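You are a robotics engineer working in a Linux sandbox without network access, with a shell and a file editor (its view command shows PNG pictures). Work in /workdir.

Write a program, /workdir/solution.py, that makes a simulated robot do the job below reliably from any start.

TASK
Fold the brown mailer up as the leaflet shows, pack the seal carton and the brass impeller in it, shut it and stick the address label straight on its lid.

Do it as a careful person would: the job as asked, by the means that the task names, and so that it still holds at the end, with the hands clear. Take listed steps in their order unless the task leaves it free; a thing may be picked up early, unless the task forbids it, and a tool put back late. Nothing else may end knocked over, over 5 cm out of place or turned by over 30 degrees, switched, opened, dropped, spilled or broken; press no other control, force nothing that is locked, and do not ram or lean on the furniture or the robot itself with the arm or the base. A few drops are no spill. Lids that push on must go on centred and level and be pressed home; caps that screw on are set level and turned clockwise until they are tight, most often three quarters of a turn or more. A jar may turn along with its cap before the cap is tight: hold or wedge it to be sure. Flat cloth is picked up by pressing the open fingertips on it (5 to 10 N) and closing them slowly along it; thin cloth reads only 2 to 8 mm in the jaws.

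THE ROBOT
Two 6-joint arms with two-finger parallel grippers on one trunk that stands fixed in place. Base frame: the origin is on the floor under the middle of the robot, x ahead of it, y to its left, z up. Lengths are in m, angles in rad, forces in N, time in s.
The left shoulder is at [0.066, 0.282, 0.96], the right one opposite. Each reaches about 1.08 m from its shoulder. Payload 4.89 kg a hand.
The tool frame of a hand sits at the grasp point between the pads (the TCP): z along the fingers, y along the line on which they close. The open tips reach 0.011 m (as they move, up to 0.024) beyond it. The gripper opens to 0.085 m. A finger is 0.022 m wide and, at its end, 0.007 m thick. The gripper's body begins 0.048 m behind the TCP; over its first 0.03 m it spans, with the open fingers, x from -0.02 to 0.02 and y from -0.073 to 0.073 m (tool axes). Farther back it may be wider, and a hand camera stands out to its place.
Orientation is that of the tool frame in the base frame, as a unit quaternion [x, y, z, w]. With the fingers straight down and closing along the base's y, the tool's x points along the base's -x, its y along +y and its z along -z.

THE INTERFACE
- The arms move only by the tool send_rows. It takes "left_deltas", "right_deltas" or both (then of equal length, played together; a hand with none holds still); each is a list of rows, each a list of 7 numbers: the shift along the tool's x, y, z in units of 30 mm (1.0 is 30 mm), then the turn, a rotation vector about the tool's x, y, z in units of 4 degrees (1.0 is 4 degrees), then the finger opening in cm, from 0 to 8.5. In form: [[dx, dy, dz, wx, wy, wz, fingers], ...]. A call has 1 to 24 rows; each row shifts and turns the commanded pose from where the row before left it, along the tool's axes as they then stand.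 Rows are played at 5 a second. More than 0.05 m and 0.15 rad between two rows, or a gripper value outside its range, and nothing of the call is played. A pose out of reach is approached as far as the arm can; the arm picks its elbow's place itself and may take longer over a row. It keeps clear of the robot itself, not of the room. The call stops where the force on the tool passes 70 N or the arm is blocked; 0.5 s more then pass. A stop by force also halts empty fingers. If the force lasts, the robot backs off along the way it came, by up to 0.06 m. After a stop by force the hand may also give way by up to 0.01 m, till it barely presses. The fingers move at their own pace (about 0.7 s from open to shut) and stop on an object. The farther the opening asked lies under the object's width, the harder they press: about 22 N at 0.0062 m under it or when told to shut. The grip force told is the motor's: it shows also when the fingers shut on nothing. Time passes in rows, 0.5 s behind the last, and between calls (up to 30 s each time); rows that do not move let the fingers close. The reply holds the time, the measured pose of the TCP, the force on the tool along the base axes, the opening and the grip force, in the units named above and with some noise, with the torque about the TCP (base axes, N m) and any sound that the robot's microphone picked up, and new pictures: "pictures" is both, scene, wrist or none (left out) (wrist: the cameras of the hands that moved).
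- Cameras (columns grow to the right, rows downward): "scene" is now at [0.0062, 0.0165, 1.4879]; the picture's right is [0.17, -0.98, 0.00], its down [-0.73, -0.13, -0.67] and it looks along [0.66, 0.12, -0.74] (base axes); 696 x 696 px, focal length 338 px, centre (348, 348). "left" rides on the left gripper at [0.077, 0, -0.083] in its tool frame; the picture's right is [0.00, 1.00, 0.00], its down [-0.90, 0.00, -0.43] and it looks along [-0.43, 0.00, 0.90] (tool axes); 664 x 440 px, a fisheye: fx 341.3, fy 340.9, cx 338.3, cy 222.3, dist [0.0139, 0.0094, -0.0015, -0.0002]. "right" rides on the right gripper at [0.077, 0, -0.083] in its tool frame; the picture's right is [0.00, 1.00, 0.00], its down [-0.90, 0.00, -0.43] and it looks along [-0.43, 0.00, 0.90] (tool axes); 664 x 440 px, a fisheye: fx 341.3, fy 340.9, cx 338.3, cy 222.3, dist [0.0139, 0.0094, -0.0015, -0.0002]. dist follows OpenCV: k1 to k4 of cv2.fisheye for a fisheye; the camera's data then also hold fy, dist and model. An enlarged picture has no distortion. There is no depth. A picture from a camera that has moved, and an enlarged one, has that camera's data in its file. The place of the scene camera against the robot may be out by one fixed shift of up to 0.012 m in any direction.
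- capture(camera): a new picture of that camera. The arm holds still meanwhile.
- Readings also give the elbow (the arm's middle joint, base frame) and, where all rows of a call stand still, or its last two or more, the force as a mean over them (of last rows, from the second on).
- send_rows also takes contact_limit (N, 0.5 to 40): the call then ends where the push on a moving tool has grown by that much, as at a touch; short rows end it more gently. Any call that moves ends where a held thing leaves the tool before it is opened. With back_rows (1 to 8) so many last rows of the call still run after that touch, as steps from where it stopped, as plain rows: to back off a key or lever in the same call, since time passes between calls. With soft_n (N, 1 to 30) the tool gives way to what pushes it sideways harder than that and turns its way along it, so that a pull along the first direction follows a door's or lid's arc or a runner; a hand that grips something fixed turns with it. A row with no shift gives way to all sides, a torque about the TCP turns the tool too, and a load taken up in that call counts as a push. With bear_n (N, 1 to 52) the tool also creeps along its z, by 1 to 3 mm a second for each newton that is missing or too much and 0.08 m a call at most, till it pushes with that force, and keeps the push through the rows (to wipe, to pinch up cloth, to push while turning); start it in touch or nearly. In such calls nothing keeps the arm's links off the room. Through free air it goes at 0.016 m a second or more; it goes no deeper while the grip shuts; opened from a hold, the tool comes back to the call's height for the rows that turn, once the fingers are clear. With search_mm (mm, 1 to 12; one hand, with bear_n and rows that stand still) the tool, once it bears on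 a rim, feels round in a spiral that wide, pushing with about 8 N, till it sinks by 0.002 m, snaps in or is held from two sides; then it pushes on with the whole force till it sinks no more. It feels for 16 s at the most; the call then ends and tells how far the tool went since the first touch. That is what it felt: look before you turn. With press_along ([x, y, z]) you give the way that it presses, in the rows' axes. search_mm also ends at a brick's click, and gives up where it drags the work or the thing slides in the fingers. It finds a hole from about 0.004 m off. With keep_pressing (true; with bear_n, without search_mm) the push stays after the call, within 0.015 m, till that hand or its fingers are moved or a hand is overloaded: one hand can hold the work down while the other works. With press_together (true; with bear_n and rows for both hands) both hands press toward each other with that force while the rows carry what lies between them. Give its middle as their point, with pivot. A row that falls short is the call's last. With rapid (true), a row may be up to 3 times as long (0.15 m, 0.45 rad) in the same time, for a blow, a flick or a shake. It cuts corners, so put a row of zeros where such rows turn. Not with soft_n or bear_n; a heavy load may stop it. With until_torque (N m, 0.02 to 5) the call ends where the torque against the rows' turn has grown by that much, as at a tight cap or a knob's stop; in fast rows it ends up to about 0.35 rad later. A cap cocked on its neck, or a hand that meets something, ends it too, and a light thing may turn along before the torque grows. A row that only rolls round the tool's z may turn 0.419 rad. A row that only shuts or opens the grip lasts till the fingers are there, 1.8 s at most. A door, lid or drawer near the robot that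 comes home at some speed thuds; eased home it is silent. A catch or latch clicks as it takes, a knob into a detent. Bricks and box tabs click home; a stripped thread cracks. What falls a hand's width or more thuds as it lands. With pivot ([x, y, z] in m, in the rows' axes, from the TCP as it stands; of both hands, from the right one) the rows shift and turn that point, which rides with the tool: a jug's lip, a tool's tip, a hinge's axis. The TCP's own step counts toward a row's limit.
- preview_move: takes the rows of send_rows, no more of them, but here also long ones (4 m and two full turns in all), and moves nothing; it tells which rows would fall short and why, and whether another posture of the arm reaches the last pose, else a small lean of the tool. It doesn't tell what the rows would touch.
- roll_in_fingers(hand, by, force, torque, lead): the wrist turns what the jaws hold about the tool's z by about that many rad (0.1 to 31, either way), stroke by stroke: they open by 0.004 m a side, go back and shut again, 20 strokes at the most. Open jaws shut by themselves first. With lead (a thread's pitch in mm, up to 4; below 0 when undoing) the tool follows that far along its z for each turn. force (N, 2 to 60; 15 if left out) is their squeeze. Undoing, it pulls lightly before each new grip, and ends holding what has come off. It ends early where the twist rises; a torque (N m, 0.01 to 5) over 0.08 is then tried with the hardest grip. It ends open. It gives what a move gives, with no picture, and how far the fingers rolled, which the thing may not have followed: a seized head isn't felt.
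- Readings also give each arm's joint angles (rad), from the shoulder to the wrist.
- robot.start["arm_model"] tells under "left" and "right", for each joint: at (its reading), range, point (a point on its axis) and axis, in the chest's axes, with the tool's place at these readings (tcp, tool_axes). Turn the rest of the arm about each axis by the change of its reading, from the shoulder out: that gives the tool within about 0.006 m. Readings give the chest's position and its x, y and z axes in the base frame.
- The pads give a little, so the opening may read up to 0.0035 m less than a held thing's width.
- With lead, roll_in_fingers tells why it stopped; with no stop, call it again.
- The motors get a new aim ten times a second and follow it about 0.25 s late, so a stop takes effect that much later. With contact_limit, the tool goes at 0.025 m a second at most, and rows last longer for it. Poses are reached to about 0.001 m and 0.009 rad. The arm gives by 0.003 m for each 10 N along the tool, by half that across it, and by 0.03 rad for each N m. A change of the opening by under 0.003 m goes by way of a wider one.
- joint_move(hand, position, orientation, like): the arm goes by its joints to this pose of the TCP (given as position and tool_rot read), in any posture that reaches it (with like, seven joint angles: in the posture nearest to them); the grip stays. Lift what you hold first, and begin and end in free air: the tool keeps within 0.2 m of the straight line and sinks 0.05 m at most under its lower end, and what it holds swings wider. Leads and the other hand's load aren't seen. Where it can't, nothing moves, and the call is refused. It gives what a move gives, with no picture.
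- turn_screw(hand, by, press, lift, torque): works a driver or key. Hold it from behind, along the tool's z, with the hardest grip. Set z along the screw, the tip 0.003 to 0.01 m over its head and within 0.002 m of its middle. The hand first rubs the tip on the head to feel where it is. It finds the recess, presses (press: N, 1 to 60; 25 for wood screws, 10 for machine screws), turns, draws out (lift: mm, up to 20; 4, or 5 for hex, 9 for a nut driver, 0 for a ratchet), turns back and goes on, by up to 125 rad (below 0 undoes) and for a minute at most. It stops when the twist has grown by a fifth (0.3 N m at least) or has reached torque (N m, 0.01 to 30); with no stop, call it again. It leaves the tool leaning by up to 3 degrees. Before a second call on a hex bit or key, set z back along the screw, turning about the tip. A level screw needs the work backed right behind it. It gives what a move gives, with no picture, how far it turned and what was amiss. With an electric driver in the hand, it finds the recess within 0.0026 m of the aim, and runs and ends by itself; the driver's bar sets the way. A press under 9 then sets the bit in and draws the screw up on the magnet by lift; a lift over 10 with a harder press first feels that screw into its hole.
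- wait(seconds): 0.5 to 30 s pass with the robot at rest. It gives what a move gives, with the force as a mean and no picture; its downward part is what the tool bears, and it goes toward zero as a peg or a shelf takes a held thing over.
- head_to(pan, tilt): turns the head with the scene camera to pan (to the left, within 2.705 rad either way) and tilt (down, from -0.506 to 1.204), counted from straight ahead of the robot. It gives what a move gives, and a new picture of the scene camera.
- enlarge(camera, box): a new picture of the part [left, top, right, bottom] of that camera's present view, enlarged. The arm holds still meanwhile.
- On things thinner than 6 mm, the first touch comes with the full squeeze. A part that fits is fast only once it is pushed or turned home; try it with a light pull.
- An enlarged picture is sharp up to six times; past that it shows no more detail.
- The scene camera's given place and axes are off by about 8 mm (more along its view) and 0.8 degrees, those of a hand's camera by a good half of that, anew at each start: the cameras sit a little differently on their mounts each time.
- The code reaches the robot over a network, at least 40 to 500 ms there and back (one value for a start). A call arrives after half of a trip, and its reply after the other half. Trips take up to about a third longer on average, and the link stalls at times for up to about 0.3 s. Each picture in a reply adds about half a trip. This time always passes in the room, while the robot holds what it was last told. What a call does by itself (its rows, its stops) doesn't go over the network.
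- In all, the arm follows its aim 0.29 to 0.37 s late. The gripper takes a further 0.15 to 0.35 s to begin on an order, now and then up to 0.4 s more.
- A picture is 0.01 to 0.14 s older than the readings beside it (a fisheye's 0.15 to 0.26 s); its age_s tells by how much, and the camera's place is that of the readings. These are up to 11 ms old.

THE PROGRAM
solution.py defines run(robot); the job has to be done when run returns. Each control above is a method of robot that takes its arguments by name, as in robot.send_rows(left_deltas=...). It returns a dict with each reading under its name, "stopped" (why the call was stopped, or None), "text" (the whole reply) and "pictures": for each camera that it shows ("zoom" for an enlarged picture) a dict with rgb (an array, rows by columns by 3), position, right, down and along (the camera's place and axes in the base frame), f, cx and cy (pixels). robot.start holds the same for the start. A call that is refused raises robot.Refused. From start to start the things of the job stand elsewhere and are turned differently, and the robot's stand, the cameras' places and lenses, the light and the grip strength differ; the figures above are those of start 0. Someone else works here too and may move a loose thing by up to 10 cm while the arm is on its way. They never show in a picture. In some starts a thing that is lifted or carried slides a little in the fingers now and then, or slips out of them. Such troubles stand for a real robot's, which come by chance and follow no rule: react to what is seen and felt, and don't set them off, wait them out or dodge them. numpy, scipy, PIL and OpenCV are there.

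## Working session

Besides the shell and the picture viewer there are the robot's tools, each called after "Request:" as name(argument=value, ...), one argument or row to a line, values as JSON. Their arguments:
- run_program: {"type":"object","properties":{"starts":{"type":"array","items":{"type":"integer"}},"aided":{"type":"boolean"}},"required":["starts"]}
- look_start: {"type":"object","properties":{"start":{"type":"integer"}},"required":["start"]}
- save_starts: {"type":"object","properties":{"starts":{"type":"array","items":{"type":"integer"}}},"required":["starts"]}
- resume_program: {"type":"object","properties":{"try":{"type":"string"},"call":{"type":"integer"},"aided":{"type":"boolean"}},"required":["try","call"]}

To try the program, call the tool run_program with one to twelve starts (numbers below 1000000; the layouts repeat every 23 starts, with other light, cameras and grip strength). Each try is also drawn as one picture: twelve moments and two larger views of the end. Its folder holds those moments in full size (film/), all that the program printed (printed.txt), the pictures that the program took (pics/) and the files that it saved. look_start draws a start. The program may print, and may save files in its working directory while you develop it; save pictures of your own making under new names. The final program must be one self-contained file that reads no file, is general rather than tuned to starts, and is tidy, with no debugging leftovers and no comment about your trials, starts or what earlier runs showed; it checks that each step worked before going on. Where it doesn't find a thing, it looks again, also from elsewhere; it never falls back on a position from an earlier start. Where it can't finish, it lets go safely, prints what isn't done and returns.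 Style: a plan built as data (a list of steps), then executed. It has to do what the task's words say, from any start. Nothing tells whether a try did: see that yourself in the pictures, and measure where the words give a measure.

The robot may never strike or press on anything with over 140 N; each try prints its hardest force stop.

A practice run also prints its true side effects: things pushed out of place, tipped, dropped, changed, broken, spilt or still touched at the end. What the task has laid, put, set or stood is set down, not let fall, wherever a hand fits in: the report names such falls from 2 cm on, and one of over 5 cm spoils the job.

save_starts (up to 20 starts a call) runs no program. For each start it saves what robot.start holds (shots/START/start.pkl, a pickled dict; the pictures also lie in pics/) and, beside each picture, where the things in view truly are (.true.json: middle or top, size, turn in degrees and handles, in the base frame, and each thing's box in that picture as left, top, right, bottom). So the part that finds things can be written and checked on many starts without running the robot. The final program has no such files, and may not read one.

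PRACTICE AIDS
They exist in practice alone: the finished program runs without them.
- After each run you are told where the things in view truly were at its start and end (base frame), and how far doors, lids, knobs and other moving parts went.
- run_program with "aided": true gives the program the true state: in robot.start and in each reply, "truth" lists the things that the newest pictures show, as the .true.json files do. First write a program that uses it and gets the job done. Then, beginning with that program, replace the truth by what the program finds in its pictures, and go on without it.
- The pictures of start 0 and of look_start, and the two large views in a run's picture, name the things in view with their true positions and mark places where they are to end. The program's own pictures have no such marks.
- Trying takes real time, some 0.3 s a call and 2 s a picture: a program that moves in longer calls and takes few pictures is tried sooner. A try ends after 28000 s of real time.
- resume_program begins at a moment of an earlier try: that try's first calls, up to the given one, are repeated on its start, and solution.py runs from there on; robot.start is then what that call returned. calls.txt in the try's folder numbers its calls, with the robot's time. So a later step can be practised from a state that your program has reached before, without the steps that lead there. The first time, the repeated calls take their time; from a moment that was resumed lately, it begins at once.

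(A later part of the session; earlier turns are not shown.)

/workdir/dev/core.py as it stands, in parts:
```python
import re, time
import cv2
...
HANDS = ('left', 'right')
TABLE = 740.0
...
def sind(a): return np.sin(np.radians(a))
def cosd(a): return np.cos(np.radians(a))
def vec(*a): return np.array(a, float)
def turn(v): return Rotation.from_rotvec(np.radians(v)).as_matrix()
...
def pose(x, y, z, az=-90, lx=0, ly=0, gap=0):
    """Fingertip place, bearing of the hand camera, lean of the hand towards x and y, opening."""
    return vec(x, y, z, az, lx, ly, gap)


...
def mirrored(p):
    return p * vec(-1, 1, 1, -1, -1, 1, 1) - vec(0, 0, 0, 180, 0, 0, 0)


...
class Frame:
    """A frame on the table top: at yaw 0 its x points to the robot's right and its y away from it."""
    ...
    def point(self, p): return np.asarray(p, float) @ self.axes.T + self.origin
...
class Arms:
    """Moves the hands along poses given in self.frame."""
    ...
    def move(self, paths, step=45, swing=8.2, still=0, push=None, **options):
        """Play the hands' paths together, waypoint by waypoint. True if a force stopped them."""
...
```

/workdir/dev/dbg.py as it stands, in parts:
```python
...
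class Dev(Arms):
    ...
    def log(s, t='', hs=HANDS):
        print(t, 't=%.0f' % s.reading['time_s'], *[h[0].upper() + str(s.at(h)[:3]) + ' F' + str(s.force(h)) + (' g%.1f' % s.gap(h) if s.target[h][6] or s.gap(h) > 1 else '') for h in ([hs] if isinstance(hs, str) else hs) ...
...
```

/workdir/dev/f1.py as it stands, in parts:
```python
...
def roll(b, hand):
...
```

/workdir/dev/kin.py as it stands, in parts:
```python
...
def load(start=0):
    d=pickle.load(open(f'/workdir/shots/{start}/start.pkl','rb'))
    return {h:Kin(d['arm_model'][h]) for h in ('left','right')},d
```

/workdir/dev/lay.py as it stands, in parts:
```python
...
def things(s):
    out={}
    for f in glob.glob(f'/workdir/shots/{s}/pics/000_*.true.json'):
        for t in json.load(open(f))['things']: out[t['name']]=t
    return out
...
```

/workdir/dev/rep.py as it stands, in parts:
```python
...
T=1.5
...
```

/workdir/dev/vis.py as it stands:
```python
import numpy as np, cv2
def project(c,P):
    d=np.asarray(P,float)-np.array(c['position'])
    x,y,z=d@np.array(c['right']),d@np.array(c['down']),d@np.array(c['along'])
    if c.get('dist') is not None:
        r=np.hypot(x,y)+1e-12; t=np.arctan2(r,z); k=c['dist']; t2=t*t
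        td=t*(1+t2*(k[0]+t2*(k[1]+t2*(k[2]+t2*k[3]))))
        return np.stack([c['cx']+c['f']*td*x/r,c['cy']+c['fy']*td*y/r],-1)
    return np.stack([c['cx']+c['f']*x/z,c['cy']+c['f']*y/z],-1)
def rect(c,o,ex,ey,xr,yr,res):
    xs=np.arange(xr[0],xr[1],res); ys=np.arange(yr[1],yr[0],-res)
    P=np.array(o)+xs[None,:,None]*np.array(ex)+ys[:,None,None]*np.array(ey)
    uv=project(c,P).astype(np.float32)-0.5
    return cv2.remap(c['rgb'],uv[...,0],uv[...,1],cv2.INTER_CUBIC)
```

View /tmp/a.png

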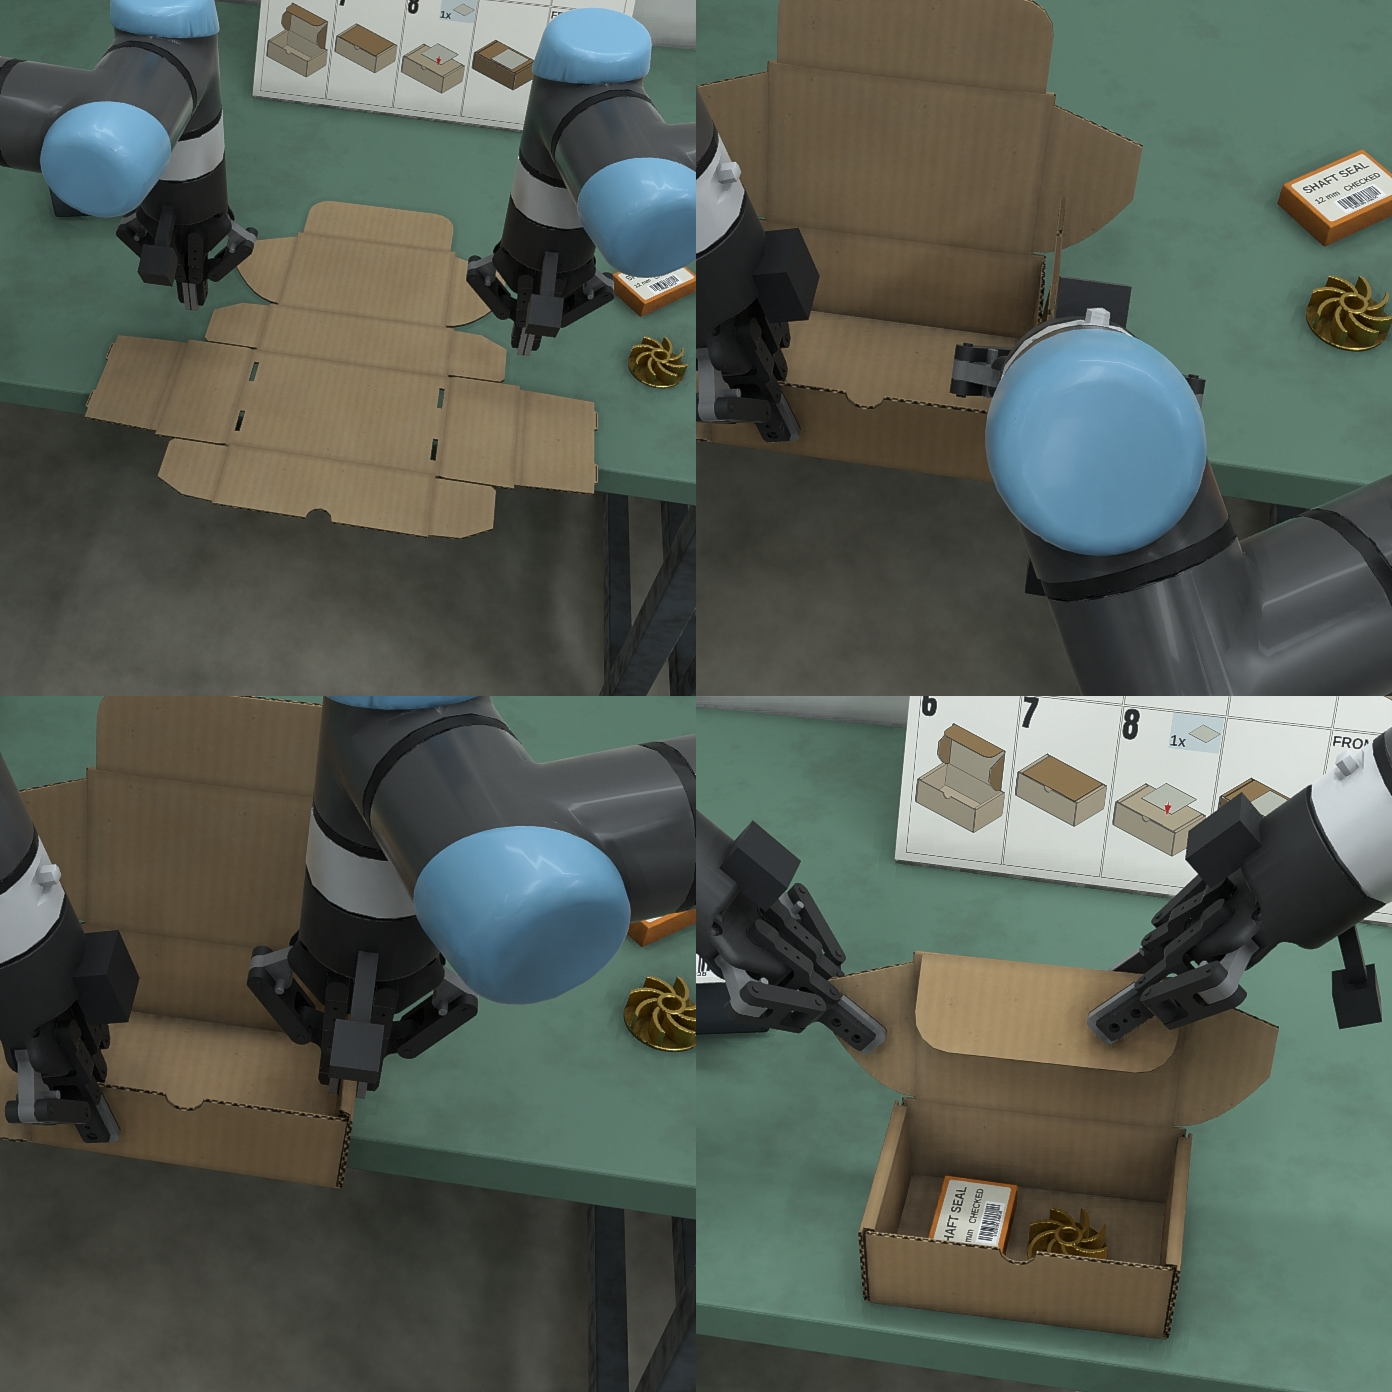

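```bash
cd /workdir; cat > dev/see.py <<'E'


# ---------------------------------------------------------------- shapes of the things

def rectangle(x0, x1, y0, y1): return [(x0, y0), (x1, y0), (x1, y1), (x0, y1)]


def blank_panels():
    """name: (panel it hangs on, outline, a point of the crease, direction of the crease)"""
    ear = vec((89.9, 59.3), (139, 59.3), (141.7, 62), (141.7, 101), (119, 115), (89.9, 117))
    wing = vec((81.8, 121.5), (99, 128), (118, 143), (134.3, 168), (134.3, 204), (81.8, 222))
    tuck = [(-77, 229), (77, 229), (77, 268), (72, 279), (61, 284), (-61, 284), (-72, 279), (-77, 268)]
    panels = {'floor': (None, rectangle(-93.2, 93.2, -56.5, 56.5), (0, 0), (1, 0)),
              'front': ('floor', rectangle(-89.9, 89.9, -119.4, -56.5), (0, -56.5), (-1, 0)),
              'back': ('floor', rectangle(-89.9, 89.9, 56.5, 119.4), (0, 56.5), (1, 0)),
              'lid': ('back', rectangle(-81.8, 81.8, 119.4, 229), (0, 119.4), (1, 0)),
              'tuck': ('lid', tuck, (0, 229), (1, 0))}
    for side, s in zip(HANDS, (-1, 1)):
        for name, parent, outline in (
                ('front ear', 'front', ear * (1, -1)), ('back ear', 'back', ear), ('wing', 'lid', wing),
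                ('outer', 'floor', rectangle(93.2, 156.3, -57.8, 57.8)),
                ('top', side + ' outer', rectangle(156.3, 163.2, -54.5, 54.5)),
                ('inner', side + ' top', [(163.2, -54), (223.3, -51), (223.3, 51), (163.2, 54)])):
            panels[f'{side} {name}'] = parent, vec(*outline) * (s, 1), (s * outline[0][0], 0), (0, -s)
    return panels


PANELS = blank_panels()


def frame_of(state): return Frame(state['x'], state['y'], state['yaw'])
def at_height(outline, z): return np.c_[outline, np.full(len(outline), z)]


def mailer(state, eye):
    """The faces that the panels turn towards the eye; state holds the place and the angle of each crease."""
    frame = frame_of(state)
    placed, faces = {None: (frame.axes, frame.point([0, 0, 1.5]))}, []
    for name, (parent, outline, pivot, crease) in PANELS.items():
        axes, origin = placed[parent]
        fold, pivot = turn(vec(*crease, 0) * state.get(name, 0)), vec(*pivot, 0)
        axes, origin = placed[name] = axes @ fold, origin + axes @ (pivot - fold @ pivot)
        side = np.tanh((eye - origin - axes[:, :2] @ outline[0]) @ axes[:, 2] / 20)
        faces.append(at_height(outline, 1.5 * side) @ axes.T + origin)
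    return faces


def carton(state, eye):
    top, foot = (frame_of(state).point(at_height(rectangle(-24, 24, -36, 36), z)) for z in (19, 0))
    return [top] + [vec(top[i - 1], top[i], foot[i], foot[i - 1]) for i in range(4)]


def impeller(state, eye):
    ring = np.c_[cosd(np.arange(0, 360, 20)), sind(np.arange(0, 360, 20))]
    return [frame_of(state).point(at_height(r * ring, z)) for r, z in ((26, 2), (24, 9), (19, 17))]


def label(state, eye):
    return [frame_of(state).point(at_height(rectangle(-47.5, 47.5, -47.5, 47.5), state['z']))]


# ---------------------------------------------------------------- seeing

class Picture:
    """A picture, its colours measured against those of the table top."""

    def __init__(self, data, camera, mounts, table_colours):
        self.data, self.camera, self.mounts = data, camera, mounts
        rgb = cv2.GaussianBlur(np.asarray(data['rgb'], np.float32), (0, 0), 1.0) + 2
        if camera not in table_colours:
            table_colours[camera] = self.table_colour(rgb)
        red, green, blue = np.moveaxis(rgb / table_colours[camera], 2, 0)
        r, b = np.log(red / green), np.log(blue / green)
        self.yellow, self.light = (red + green) / 2 - blue, green
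        self.table = (r < 0.12) & (abs(b - r / 4) < 0.13) & (green > 0.25)
        self.card = (r > 0.24) & (r < 0.62) & (b < r / 2 - 0.2) & (b > -0.36)
        self.orange = (r > 0.62) & (b < -0.2)
        self.brass = (r < 0.62) & (b < -0.36)
        plain = (r > 0.12) & (abs(b - r / 2) < 0.2)
        self.white, self.dark = plain & (green > 1.1), ~self.table & (green < 0.6) & (b > 0)

    def table_colour(self, rgb):
        colours = self.read(rgb, table_grid(640, 1000, -300, 500, 6)).reshape(-1, 3)
        colours = colours[colours[:, 1] > 45]
        tint = np.log(colours / colours[:, 1:2]) @ [2, 0, 1]
        return np.median(colours[tint < np.percentile(tint, 40)], axis=0)

    def place(self):
        """The camera's place and axes, set right by what is known of its mount."""
        axes, error = np.array([self.data[k] for k in ('right', 'down', 'along')]).T, self.mounts[self.camera]
        return 1000 * vec(*self.data['position']) + axes @ error[:3], axes @ turn(error[3:])

    def project(self, points):
        (eye, axes), d = self.place(), self.data
        x, y, z = np.moveaxis((points - eye) @ axes, -1, 0)
        scale = 1 / np.maximum(z, 1)
        if d.get('dist') is not None:
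            r = np.hypot(x, y) + 1e-9
            angle = np.arctan2(r, z)
            scale = angle * np.polyval([*d['dist'][::-1], 1], np.minimum(angle, 1.5) ** 2) / r
        fy = d['fy'] if d.get('dist') is not None else d['f']
        return np.stack([d['cx'] + d['f'] * scale * x, d['cy'] + fy * scale * y], -1) - 0.5

    def read(self, layer, points): return sample(layer, self.project(points))

    def outline(self, faces):
        """Pixels covered by the faces."""
        mask = np.zeros(self.table.shape, np.uint8)
        for face in faces:
            rim = np.linspace(face, np.roll(face, -1, 0), 4, endpoint=False, axis=1).reshape(-1, 3)
            rim = [np.round(np.clip(self.project(rim), -3e3, 3e3) * 8).astype(np.int32)]
            cv2.polylines(cv2.fillPoly(mask, rim, 1, shift=3), rim, True, 1, shift=3)
        return mask


def sample(layer, pixels):
    return cv2.remap(layer.astype(np.float32), np.clip(pixels, -3e3, 3e3).astype(np.float32), None, cv2.INTER_LINEAR)


def table_grid(x0, x1, y0, y1, step, z=0):
    x, y = np.meshgrid(np.arange(x0, x1 + step / 2, step), np.arange(y0, y1 + step / 2, step), indexing='ij')
    return np.dstack([x, y, np.full(x.shape, TABLE + z)])


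def grown(mask, pixels): return cv2.dilate(mask.astype(np.uint8), cv2.getStructuringElement(cv2.MORPH_ELLIPSE, (2 * pixels + 1,) * 2))


Look = namedtuple('Look', 'shape height size likeness inside contrast')
MAILER = Look(mailer, 3, 380, lambda p: 1. * p.card - p.table, lambda p: p.card, lambda p: p.yellow)
CARTON = Look(carton, 10, 80, lambda p: 1. * (p.orange | p.white) - p.table - p.brass, lambda p: p.orange, lambda p: p.yellow)
IMPELLER = Look(impeller, 8, 60, lambda p: 1. * p.brass - p.table - p.white - p.orange, None, None)
LABEL = Look(label, 75, 85, lambda p: 1. * p.white - p.dark - 0.5 * p.table, lambda p: p.white, lambda p: p.light)


def search(look, state, picture, reach, yaws, step):
    """Lay the thing's stencil over the picture within reach of its supposed place. Gives the best score and state."""
    n, m = int(look.size / step), int(reach / step)
    x, y, span = state['x'], state['y'], (n + m) * step
    layer = picture.read(look.likeness(picture), table_grid(x - span, x + span, y - span, y + span, step, look.height))
    eye, best = picture.place()[0], (-np.inf, state)
    for yaw in yaws:
        stencil = np.zeros((2 * n + 1,) * 2, np.uint8)
        for face in look.shape({**state, 'yaw': yaw}, eye):
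            cast = eye + (face - eye) * (eye[2] - TABLE - look.height) / (eye[2] - face[:, 2:])
            cv2.fillPoly(stencil, [np.round(((cast[:, 1::-1] - (y, x)) / step + n) * 8).astype(np.int32)], 1, shift=3)
        ring = grown(stencil, int(round(10 / step))) - stencil
        scores = cv2.matchTemplate(layer, np.float32(stencil / stencil.sum() - ring / ring.sum()) / 2, cv2.TM_CCORR)
        _, score, _, (j, i) = cv2.minMaxLoc(scores)
        if score > best[0]:
            best = score, {**state, 'x': x + (i - m) * step, 'y': y + (j - m) * step, 'yaw': yaw}
    return best


def seen_edges(look, state, picture, reach):
    """Where the picture shows the thing's outline: weights of the corners, normals and distances along them."""
    faces = look.shape(state, picture.place()[0])
    corners, mask = np.vstack(faces), picture.outline(faces)
    mixes, normals, first = [], [], 0
    for face in faces:
        u, v = picture.project(face).T
        sense = np.sign(u @ np.roll(v, -1) - v @ np.roll(u, -1))
        for a, b in zip(range(first, first + len(face)), np.roll(range(first, first + len(face)), -1)):
            count = int(np.linalg.norm(corners[a] - corners[b]) / 4)
            for t in (np.arange(count) + 1) / (count + 1):
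                mixes.append((a, b, t, sense))
        first += len(face)
    a, b, t, sense = np.array(mixes).T
    a, b = np.eye(len(corners))[a.astype(int)], np.eye(len(corners))[b.astype(int)]
    mix = a + t[:, None] * (b - a)
    pixels = picture.project(mix @ corners)
    along = picture.project((mix + 0.01 * (b - a)) @ corners) - pixels
    normals = along[:, ::-1] * (1, -1) * (sense / (np.linalg.norm(along, axis=1) + 1e-9))[:, None]
    def across(layer, offsets): return sample(layer, pixels[:, None] + normals[:, None] * offsets[:, None])
    free = (across(1 - mask, vec(3, 5, 7)).min(1) > 0.9) & (across(mask, vec(-2, -4)).min(1) > 0.9)
    offsets = np.arange(-reach, reach + 0.1, 0.5)
    inside, contrast = look.inside(picture), look.contrast(picture)
    drop = across(contrast, offsets - 1) - across(contrast, offsets + 1)
    valid = (across(inside, offsets - 3) > 0.5) & (across(contrast, offsets + 3) < 0.5 * across(contrast, offsets - 3))
    peak = np.clip(np.argmax(drop * valid, axis=1), 1, len(offsets) - 2)
    before, top, after = (drop[np.arange(len(peak)), peak + k] for k in (-1, 0, 1))
    found = free & valid[np.arange(len(peak)), peak] & (top > np.maximum(before, after))
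    shift = offsets[peak] + 0.25 * (after - before) / np.maximum(2 * top - before - after, 1e-6)
    return mix[found], normals[found], ((pixels * normals).sum(1) + shift)[found], free.sum()


def fit(look, state, pictures, loose, cameras=(), reaches=(20, 12, 7, 4, 3)):
    """Fit the entries of state named in loose (name: likely error), and the cameras' mounts, to the outlines.

    Gives the state and, for each picture, the share of the outline that was found in its place."""
    state, mounts, n = dict(state), pictures[0].mounts, len(loose)
    spread = np.concatenate([list(loose.values())] + [MOUNT_ERROR[c] for c in cameras])
    prior = np.concatenate([[state.get(k, 0.) for k in loose], np.zeros(6 * len(cameras))])
    values = np.concatenate([prior[:n]] + [mounts[c] for c in cameras])

    def misses(values):
        state.update(zip(loose, values))
        mounts.update(zip(cameras, values[n:].reshape(-1, 6)))
        return [(p.project(mix @ np.vstack(look.shape(state, p.place()[0]))) * normals).sum(1) - seen
                for p, (mix, normals, seen, _) in zip(pictures, edges)]

    for reach in reaches:
        edges = [seen_edges(look, state, p, reach) for p in pictures]
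        miss = np.concatenate(misses(values))
        slopes = np.array([(np.concatenate(misses(values + d)) - miss) / 1e-3 for d in np.diag(1e-3 * spread)]).T
        change = np.zeros(len(values))
        for _ in range(8):
            weighted = slopes.T / (1 + ((miss + slopes @ change) / (reach / 4)) ** 2) ** 2 / 4
            change = -np.linalg.solve(weighted @ slopes + np.eye(len(values)), weighted @ miss + (values - prior) / spread)
        values = values + change * spread
        final = misses(values)
    return state, [(abs(miss) < 1.5).sum() / max(e[3], 1) for miss, e in zip(final, edges)]


MOUNT_ERROR = {'scene': vec(6, 6, 8, .5, .5, .5), 'left': vec(3, 3, 3, .3, .3, .3), 'right': vec(3, 3, 3, .3, .3, .3)}
E
sed -i 's/^import re, time$/import re, time\nfrom collections import namedtuple/' dev/core.py
cat > dev/tv1.py <<'E'
import pickle,sys,time
sys.path.insert(0,'/workdir/dev')
from lay import things
exec(open('/workdir/dev/core.py').read()+open('/workdir/dev/see.py').read())
ims=[]
for s in range(20):
    d=pickle.load(open(f'/workdir/shots/{s}/start.pkl','rb')); T=things(s); t0=time.time()
    M={c:np.zeros(6) for c in ('scene','left','right')}; C={}
    p=Picture(d['pictures']['scene'],'scene',M,C)
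    out=[]
    for n,look,st,reach,yaws,step in (('brown mailer',MAILER,dict(x=800,y=60),300,range(-180,180,6),6),('seal carton',CARTON,dict(x=820,y=-50),450,range(-90,90,15),3),('brass impeller',IMPELLER,dict(x=820,y=-50),450,[0],3),('address label',LABEL,dict(x=820,y=150,z=75),450,range(-45,45,10),3)):
        sc,st=search(look,{**st,'yaw':0},p,reach,yaws,step); q=''
        if look is MAILER: st,q=fit(look,st,[p],dict(x=20,y=20,yaw=10),reaches=(5,4,3)); q='q%.2f'%q[0]
        t=T.get(n); per={'brown mailer':360,'seal carton':180}.get(n,90)
        e=(st['x']-1000*t['centre'][0],st['y']-1000*t['centre'][1],(st['yaw']-t['yaw']-(0 if per==180 else 90)+per/2)%per-per/2) if t else (0,0,0)
        out.append('%s %.2f (%.0f %.0f %.0f)%s'%(n[6],sc,*e,q))
    print(s,*out,'%.1fs'%(time.time()-t0))
    im=np.zeros((696,696,3),np.uint8)+128
    for k,c in dict(table=(0,120,0),card=(60,120,200),orange=(0,0,255),brass=(0,255,255),white=(255,255,255),dark=(0,0,0)).items(): im[getattr(p,k)]=c
    ims.append(p.read(im,table_grid(450,1250,-480,600,3))[::-1,::-1].astype(np.uint8))
cv2.imwrite('/tmp/a.png',np.vstack([np.hstack(ims[i:i+4]) for i in range(0,20,4)]))
E
python3 dev/tv1.py
```

```text
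0 m 0.80 (-12 -1 -1)q0.99 a 0.66 (-11 -4 5) i 0.75 (-13 0 -21) s 0.58 (-10 -3 1) 1.0s
1 m 0.52 (16 17 -0)q0.44 a 0.55 (43 -1 -10) i 0.60 (39 5 41) s 0.46 (12 17 -6) 0.8s
2 m 0.70 (11 13 -1)q0.83 a 0.67 (20 11 -6) i 0.68 (15 12 37) s 0.66 (15 13 -2) 0.8s
3 m 0.76 (-25 -13 -0)q0.97 a 0.58 (-12 -22 8) i 0.66 (-29 -16 -30) s 0.33 (203 -511 34) 0.7s
4 m 0.73 (6 -16 0)q0.86 a 0.64 (16 -19 -1) i 0.70 (12 -17 31) s 0.54 (7 -11 -5) 0.7s
5 m 0.77 (2 -29 0)q0.99 a 0.58 (11 -35 14) i 0.67 (1 -27 5) s 0.58 (-3 -34 2) 0.7s
6 m 0.64 (18 -8 -0)q0.98 a 0.61 (31 -11 -1) i 0.70 (22 -10 -10) s 0.36 (4 -1 -31) 0.7s
7 m 0.86 (-7 -9 -1)q0.97 a 0.63 (-6 -11 6) i 0.61 (-10 -9 -15) s 0.36 (251 -10 -35) 1.0s
8 m 0.68 (-6 -1 -0)q0.88 a 0.54 (-7 0 -2) i 0.68 (-6 -1 -44) s 0.50 (208 -131 28) 0.9s
9 m 0.65 (-7 -5 0)q0.66 a 0.64 (13 -26 2) i 0.62 (7 -14 -13) s 0.39 (-17 -1 10) 0.8s
10 m 0.59 (3 -7 -0)q0.65 a 0.64 (8 -8 -12) i 0.69 (5 -6 -33) s 0.50 (9 8 5) 0.8s
11 m 0.54 (10 1 1)q0.62 a 0.57 (15 -3 3) i 0.70 (7 1 -41) s 0.53 (12 20 0) 0.8s
12 m 0.50 (19 1 0)q0.61 a 0.52 (36 -1 -10) i 0.65 (31 1 -35) s 0.48 (20 19 -1) 0.9s
13 m 0.61 (-4 15 1)q0.98 a 0.61 (14 11 1) i 0.62 (10 13 -24) s 0.50 (-9 13 3) 0.7s
14 m 0.70 (10 3 1)q0.89 a 0.64 (15 -5 0) i 0.62 (12 -1 -23) s 0.62 (8 4 1) 0.7s
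15 m 0.65 (10 -5 -1)q0.86 a 0.63 (6 -11 -5) i 0.71 (7 -8 -12) s 0.47 (17 -5 -7) 0.7s
16 m 0.74 (-10 -13 -0)q0.99 a 0.62 (0 -15 7) i 0.68 (-8 -10 10) s 0.33 (152 -408 36) 0.8s
17 m 0.76 (8 4 -1)q0.95 a 0.54 (29 -2 -1) i 0.67 (11 -1 -12) s 0.35 (287 74 -18) 0.7s
18 m 0.52 (28 -1 -0)q0.57 a 0.64 (32 -6 -7) i 0.62 (31 0 33) s 0.47 (38 9 -9) 0.8s
19 m 0.71 (21 28 -0)q0.99 a 0.61 (29 25 8) i 0.63 (24 31 35) s 0.61 (20 21 -5) 0.8s
```

View /tmp/a.png

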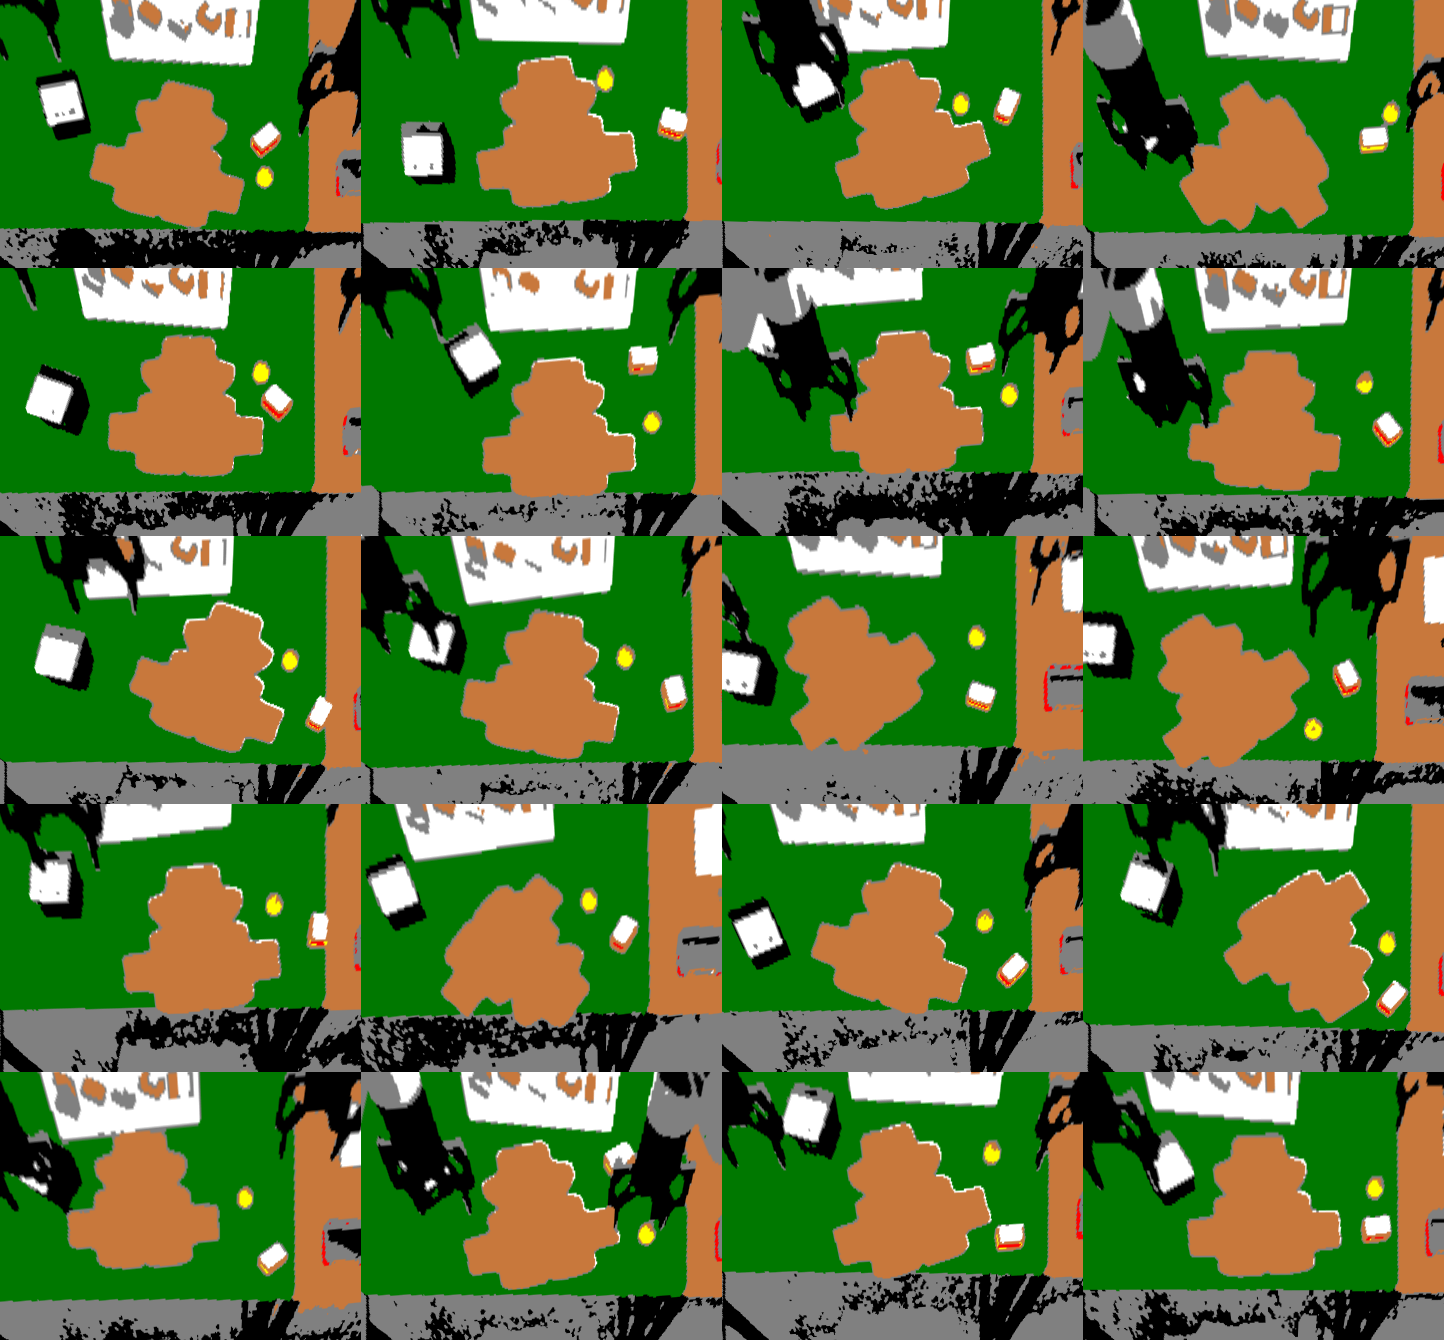

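```bash
cd /workdir; cat > dev/tv2.py <<'E'
import pickle,sys,time
sys.path.insert(0,'/workdir/dev')
from lay import things
exec(open('/workdir/dev/core.py').read()+open('/workdir/dev/see.py').read())
np.set_printoptions(precision=1,suppress=True,linewidth=200)
for s in range(20):
    d=pickle.load(open(f'/workdir/shots/{s}/start.pkl','rb')); T=things(s); t=T['brown mailer']
    M={c:np.zeros(6) for c in ('scene','left','right')}; C={}
    ps=[Picture(d['pictures'][c],c,M,C) for c in M]
    sc,st=search(MAILER,dict(x=800,y=60,yaw=0),ps[0],300,range(-180,180,6),6)
    st,q=fit(MAILER,st,ps,dict(x=30,y=30,yaw=10),cameras=list(M),reaches=(20,20,12,7,4,3))
    print(s,t['size'],vec(st['x']-1000*t['centre'][0],st['y']-1000*t['centre'][1],(st['yaw']-t['yaw']-90+180)%360-180),np.round(q,2),M['scene'],M['left'],'f%.0f'%d['pictures']['scene']['f'])
E
python3 dev/tv2.py
```

```text
0 [0.186, 0.113, 0.003] [-3.4 -2.7 -0.3] [1.  0.8 0.8] [ 0.7 -3.3  9.7  0.1  0.1 -0.4] [-2.9 -6.1  2.5  0.2 -0.   0.1] f338
1 [0.186, 0.113, 0.003] [ 1.8 -4.5 -0.1] [1.  0.9 0.8] [ 2.6 -1.4 26.  -0.9  0.5  0.2] [ 1.  -0.1 -5.4  0.1  0.3  0.1] f324
2 [0.186, 0.113, 0.003] [ 5.5 -3.3 -0.5] [1.  0.9 0.9] [ 3.6  1.3 10.2 -0.3  0.6 -0.3] [-1.3  1.   3.2  0.3  0.1  0. ] f358
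3 [0.186, 0.113, 0.003] [-4.2 -4.9  0.4] [1.  0.9 0.7] [-1.9 -8.2 24.   0.4 -0.2 -0.4] [-4.2 -3.3 -0.8 -0.2 -0.3  0.3] f322
4 [0.186, 0.113, 0.003] [ 0.6 -2.1 -0.3] [1.  0.9 0.7] [-3.2  3.4 12.2  0.1 -0.4  0.2] [-1.9 -3.3  3.1  0.2  0.2 -0. ] f362
5 [0.186, 0.113, 0.003] [-3.3 -4.3  0.1] [1.  0.9 0.8] [-8.3  6.3 -6.3  0.3 -0.9  0.2] [-3.3 -1.2  0.7  0.3  0.1 -0.2] f294
6 [0.186, 0.113, 0.003] [ 0.5 -2.2 -0.1] [1.  0.9 0.9] [-0.2  6.7 -3.8 -0.3 -0.4 -0.1] [-2.4  2.3  1.6  0.1 -0.1  0.3] f340
7 [0.186, 0.113, 0.003] [-2.9 -1.  -0. ] [1.  0.8 0.9] [-1.2 -0.6  0.3  0.2 -0.4 -0.3] [-0.5 -0.2  0.7  0.1 -0.1  0.2] f308
8 [0.186, 0.113, 0.003] [-6.1 -0.8  0.3] [1.  0.9 0.8] [ 1.6  0.5 14.1 -0.2 -0.  -0.5] [-2.2 -4.3  4.8  0.2  0.   0.1] f329
9 [0.186, 0.113, 0.003] [-1.9 -2.4 -0.3] [1.  0.9 0.8] [-1.7  1.5 24.5 -0.   0.   0.8] [-1.4 -3.2  3.5  0.1  0.4  0.4] f288
10 [0.186, 0.113, 0.003] [-7.   1.5 -0.5] [1.  0.9 0.8] [-4.3 -0.4 15.1 -0.4 -0.1 -0.2] [-3.3 -2.8  2.2  0.1  0.1  0. ] f299
11 [0.186, 0.113, 0.003] [-0.8 -1.9  0.2] [1.  0.9 0.8] [ 3.5  2.5 14.4 -0.3  0.2 -0.3] [ 0.1  2.5 -2.   0.1  0.2 -0.1] f309
12 [0.186, 0.113, 0.003] [-4.1  2.  -0.3] [1.  0.9 0.8] [ 2.9  6.2 12.4 -0.7  0.2  0.1] [-3.5 -0.8  9.8  0.2  0.4  0. ] f285
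13 [0.186, 0.113, 0.003] [-2.9  1.9  0.2] [1.  0.8 1. ] [ 3.7 -4.   8.1 -0.3  0.2  0.8] [-1.   2.2 -3.5  0.2 -0.  -0.2] f278
14 [0.186, 0.113, 0.003] [1.9 1.9 0.6] [1.  0.8 0.8] [-2.9  3.3  9.  -0.2  0.   0. ] [-0.8  1.3  0.2  0.2  0.1 -0.2] f312
15 [0.186, 0.113, 0.003] [-2.8 -2.9 -0.3] [1.  0.8 0.8] [-1.5  1.7  9.4 -0.4 -0.1 -0.5] [-4.7 -1.2 -1.7  0.  -0.   0. ] f310
16 [0.186, 0.113, 0.003] [-2.2 -2.3 -0. ] [1.  0.8 0.7] [-2.6 -1.4  2.1  0.3 -0.4 -0.1] [-3.9 -3.5  4.1  0.1 -0.   0.1] f266
17 [0.186, 0.113, 0.003] [-0.9  1.7 -0.2] [1.  0.9 0.9] [ 0.4  1.8  7.6 -0.3 -0.  -0.2] [ 0.1 -1.3 -6.7 -0.2  0.   0.4] f299
18 [0.186, 0.113, 0.003] [-2.8 -1.  -0.5] [1.  0.9 0.7] [ 3.   8.4  6.5 -0.8  0.1 -0.3] [-1.5 -4.   5.9  0.5  0.3  0.5] f317
19 [0.186, 0.113, 0.003] [-7.   6.3 -0.1] [1.  0.8 0.8] [  7.    8.9 -11.9  -0.6   0.7  -0.4] [-1.   1.4  7.5  0.2  0.3 -0. ] f292
```

```bash
cd /workdir; cat >> dev/see.py <<'E'


class Eyes:
    """Takes pictures and keeps what is known about the three cameras."""

    def __init__(self, robot):
        self.robot, self.colours = robot, {}
        self.mounts = {camera: np.zeros(6) for camera in MOUNT_ERROR}
        self.scene = self.wrap(robot.start['pictures'].get('scene') or robot.capture(camera='scene')['pictures']['scene'], 'scene')

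    def wrap(self, data, camera): return Picture(data, camera, self.mounts, self.colours)

    def take(self, camera):
        picture = self.wrap(self.robot.capture(camera=camera)['pictures'][camera], camera)
        if camera == 'scene':
            self.scene = picture
        return picture

    def close_up(self, points, margin=18):
        """An enlarged picture of the scene round these points."""
        pixels, size = self.scene.project(points), self.scene.table.shape[0]
        half = int(np.clip(np.ptp(pixels, axis=0).max() / 2 + margin, 58, size / 2))
        u, v = (int(np.clip(c, half, size - half)) for c in (pixels.min(0) + pixels.max(0)) / 2)
        return self.wrap(self.robot.enlarge(camera='scene', box=[u - half, v - half, u + half, v + half])['pictures']['zoom'], 'scene')
E
cat > dev/g1.py <<'E'

def both(*P): return {'left': [mirrored(q) for q in P], 'right': list(P)}
def run(robot):
    b = Arms(robot); e = Eyes(robot)
    sc, st = search(MAILER, dict(x=800, y=60, yaw=0), e.scene, 300, range(-180, 180, 6), 6)
    mid = frame_of(st).point([0, 60, 0]); b.frame = Frame(np.clip(mid[0], 700, 780), np.clip(mid[1], 0, 150))
    for p in (pose(230, 0, 200, az=0), pose(190, -40, 230, az=-90), pose(150, 0, 170, az=-180)):
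        b.move(both(p), still=2)
        for c in ('left', 'right', 'scene'): e.take(c)
        e.close_up(np.vstack(mailer(st, e.scene.place()[0])))
E
cat dev/core.py dev/see.py dev/g1.py > solution.py
```

```text
(no output)
```

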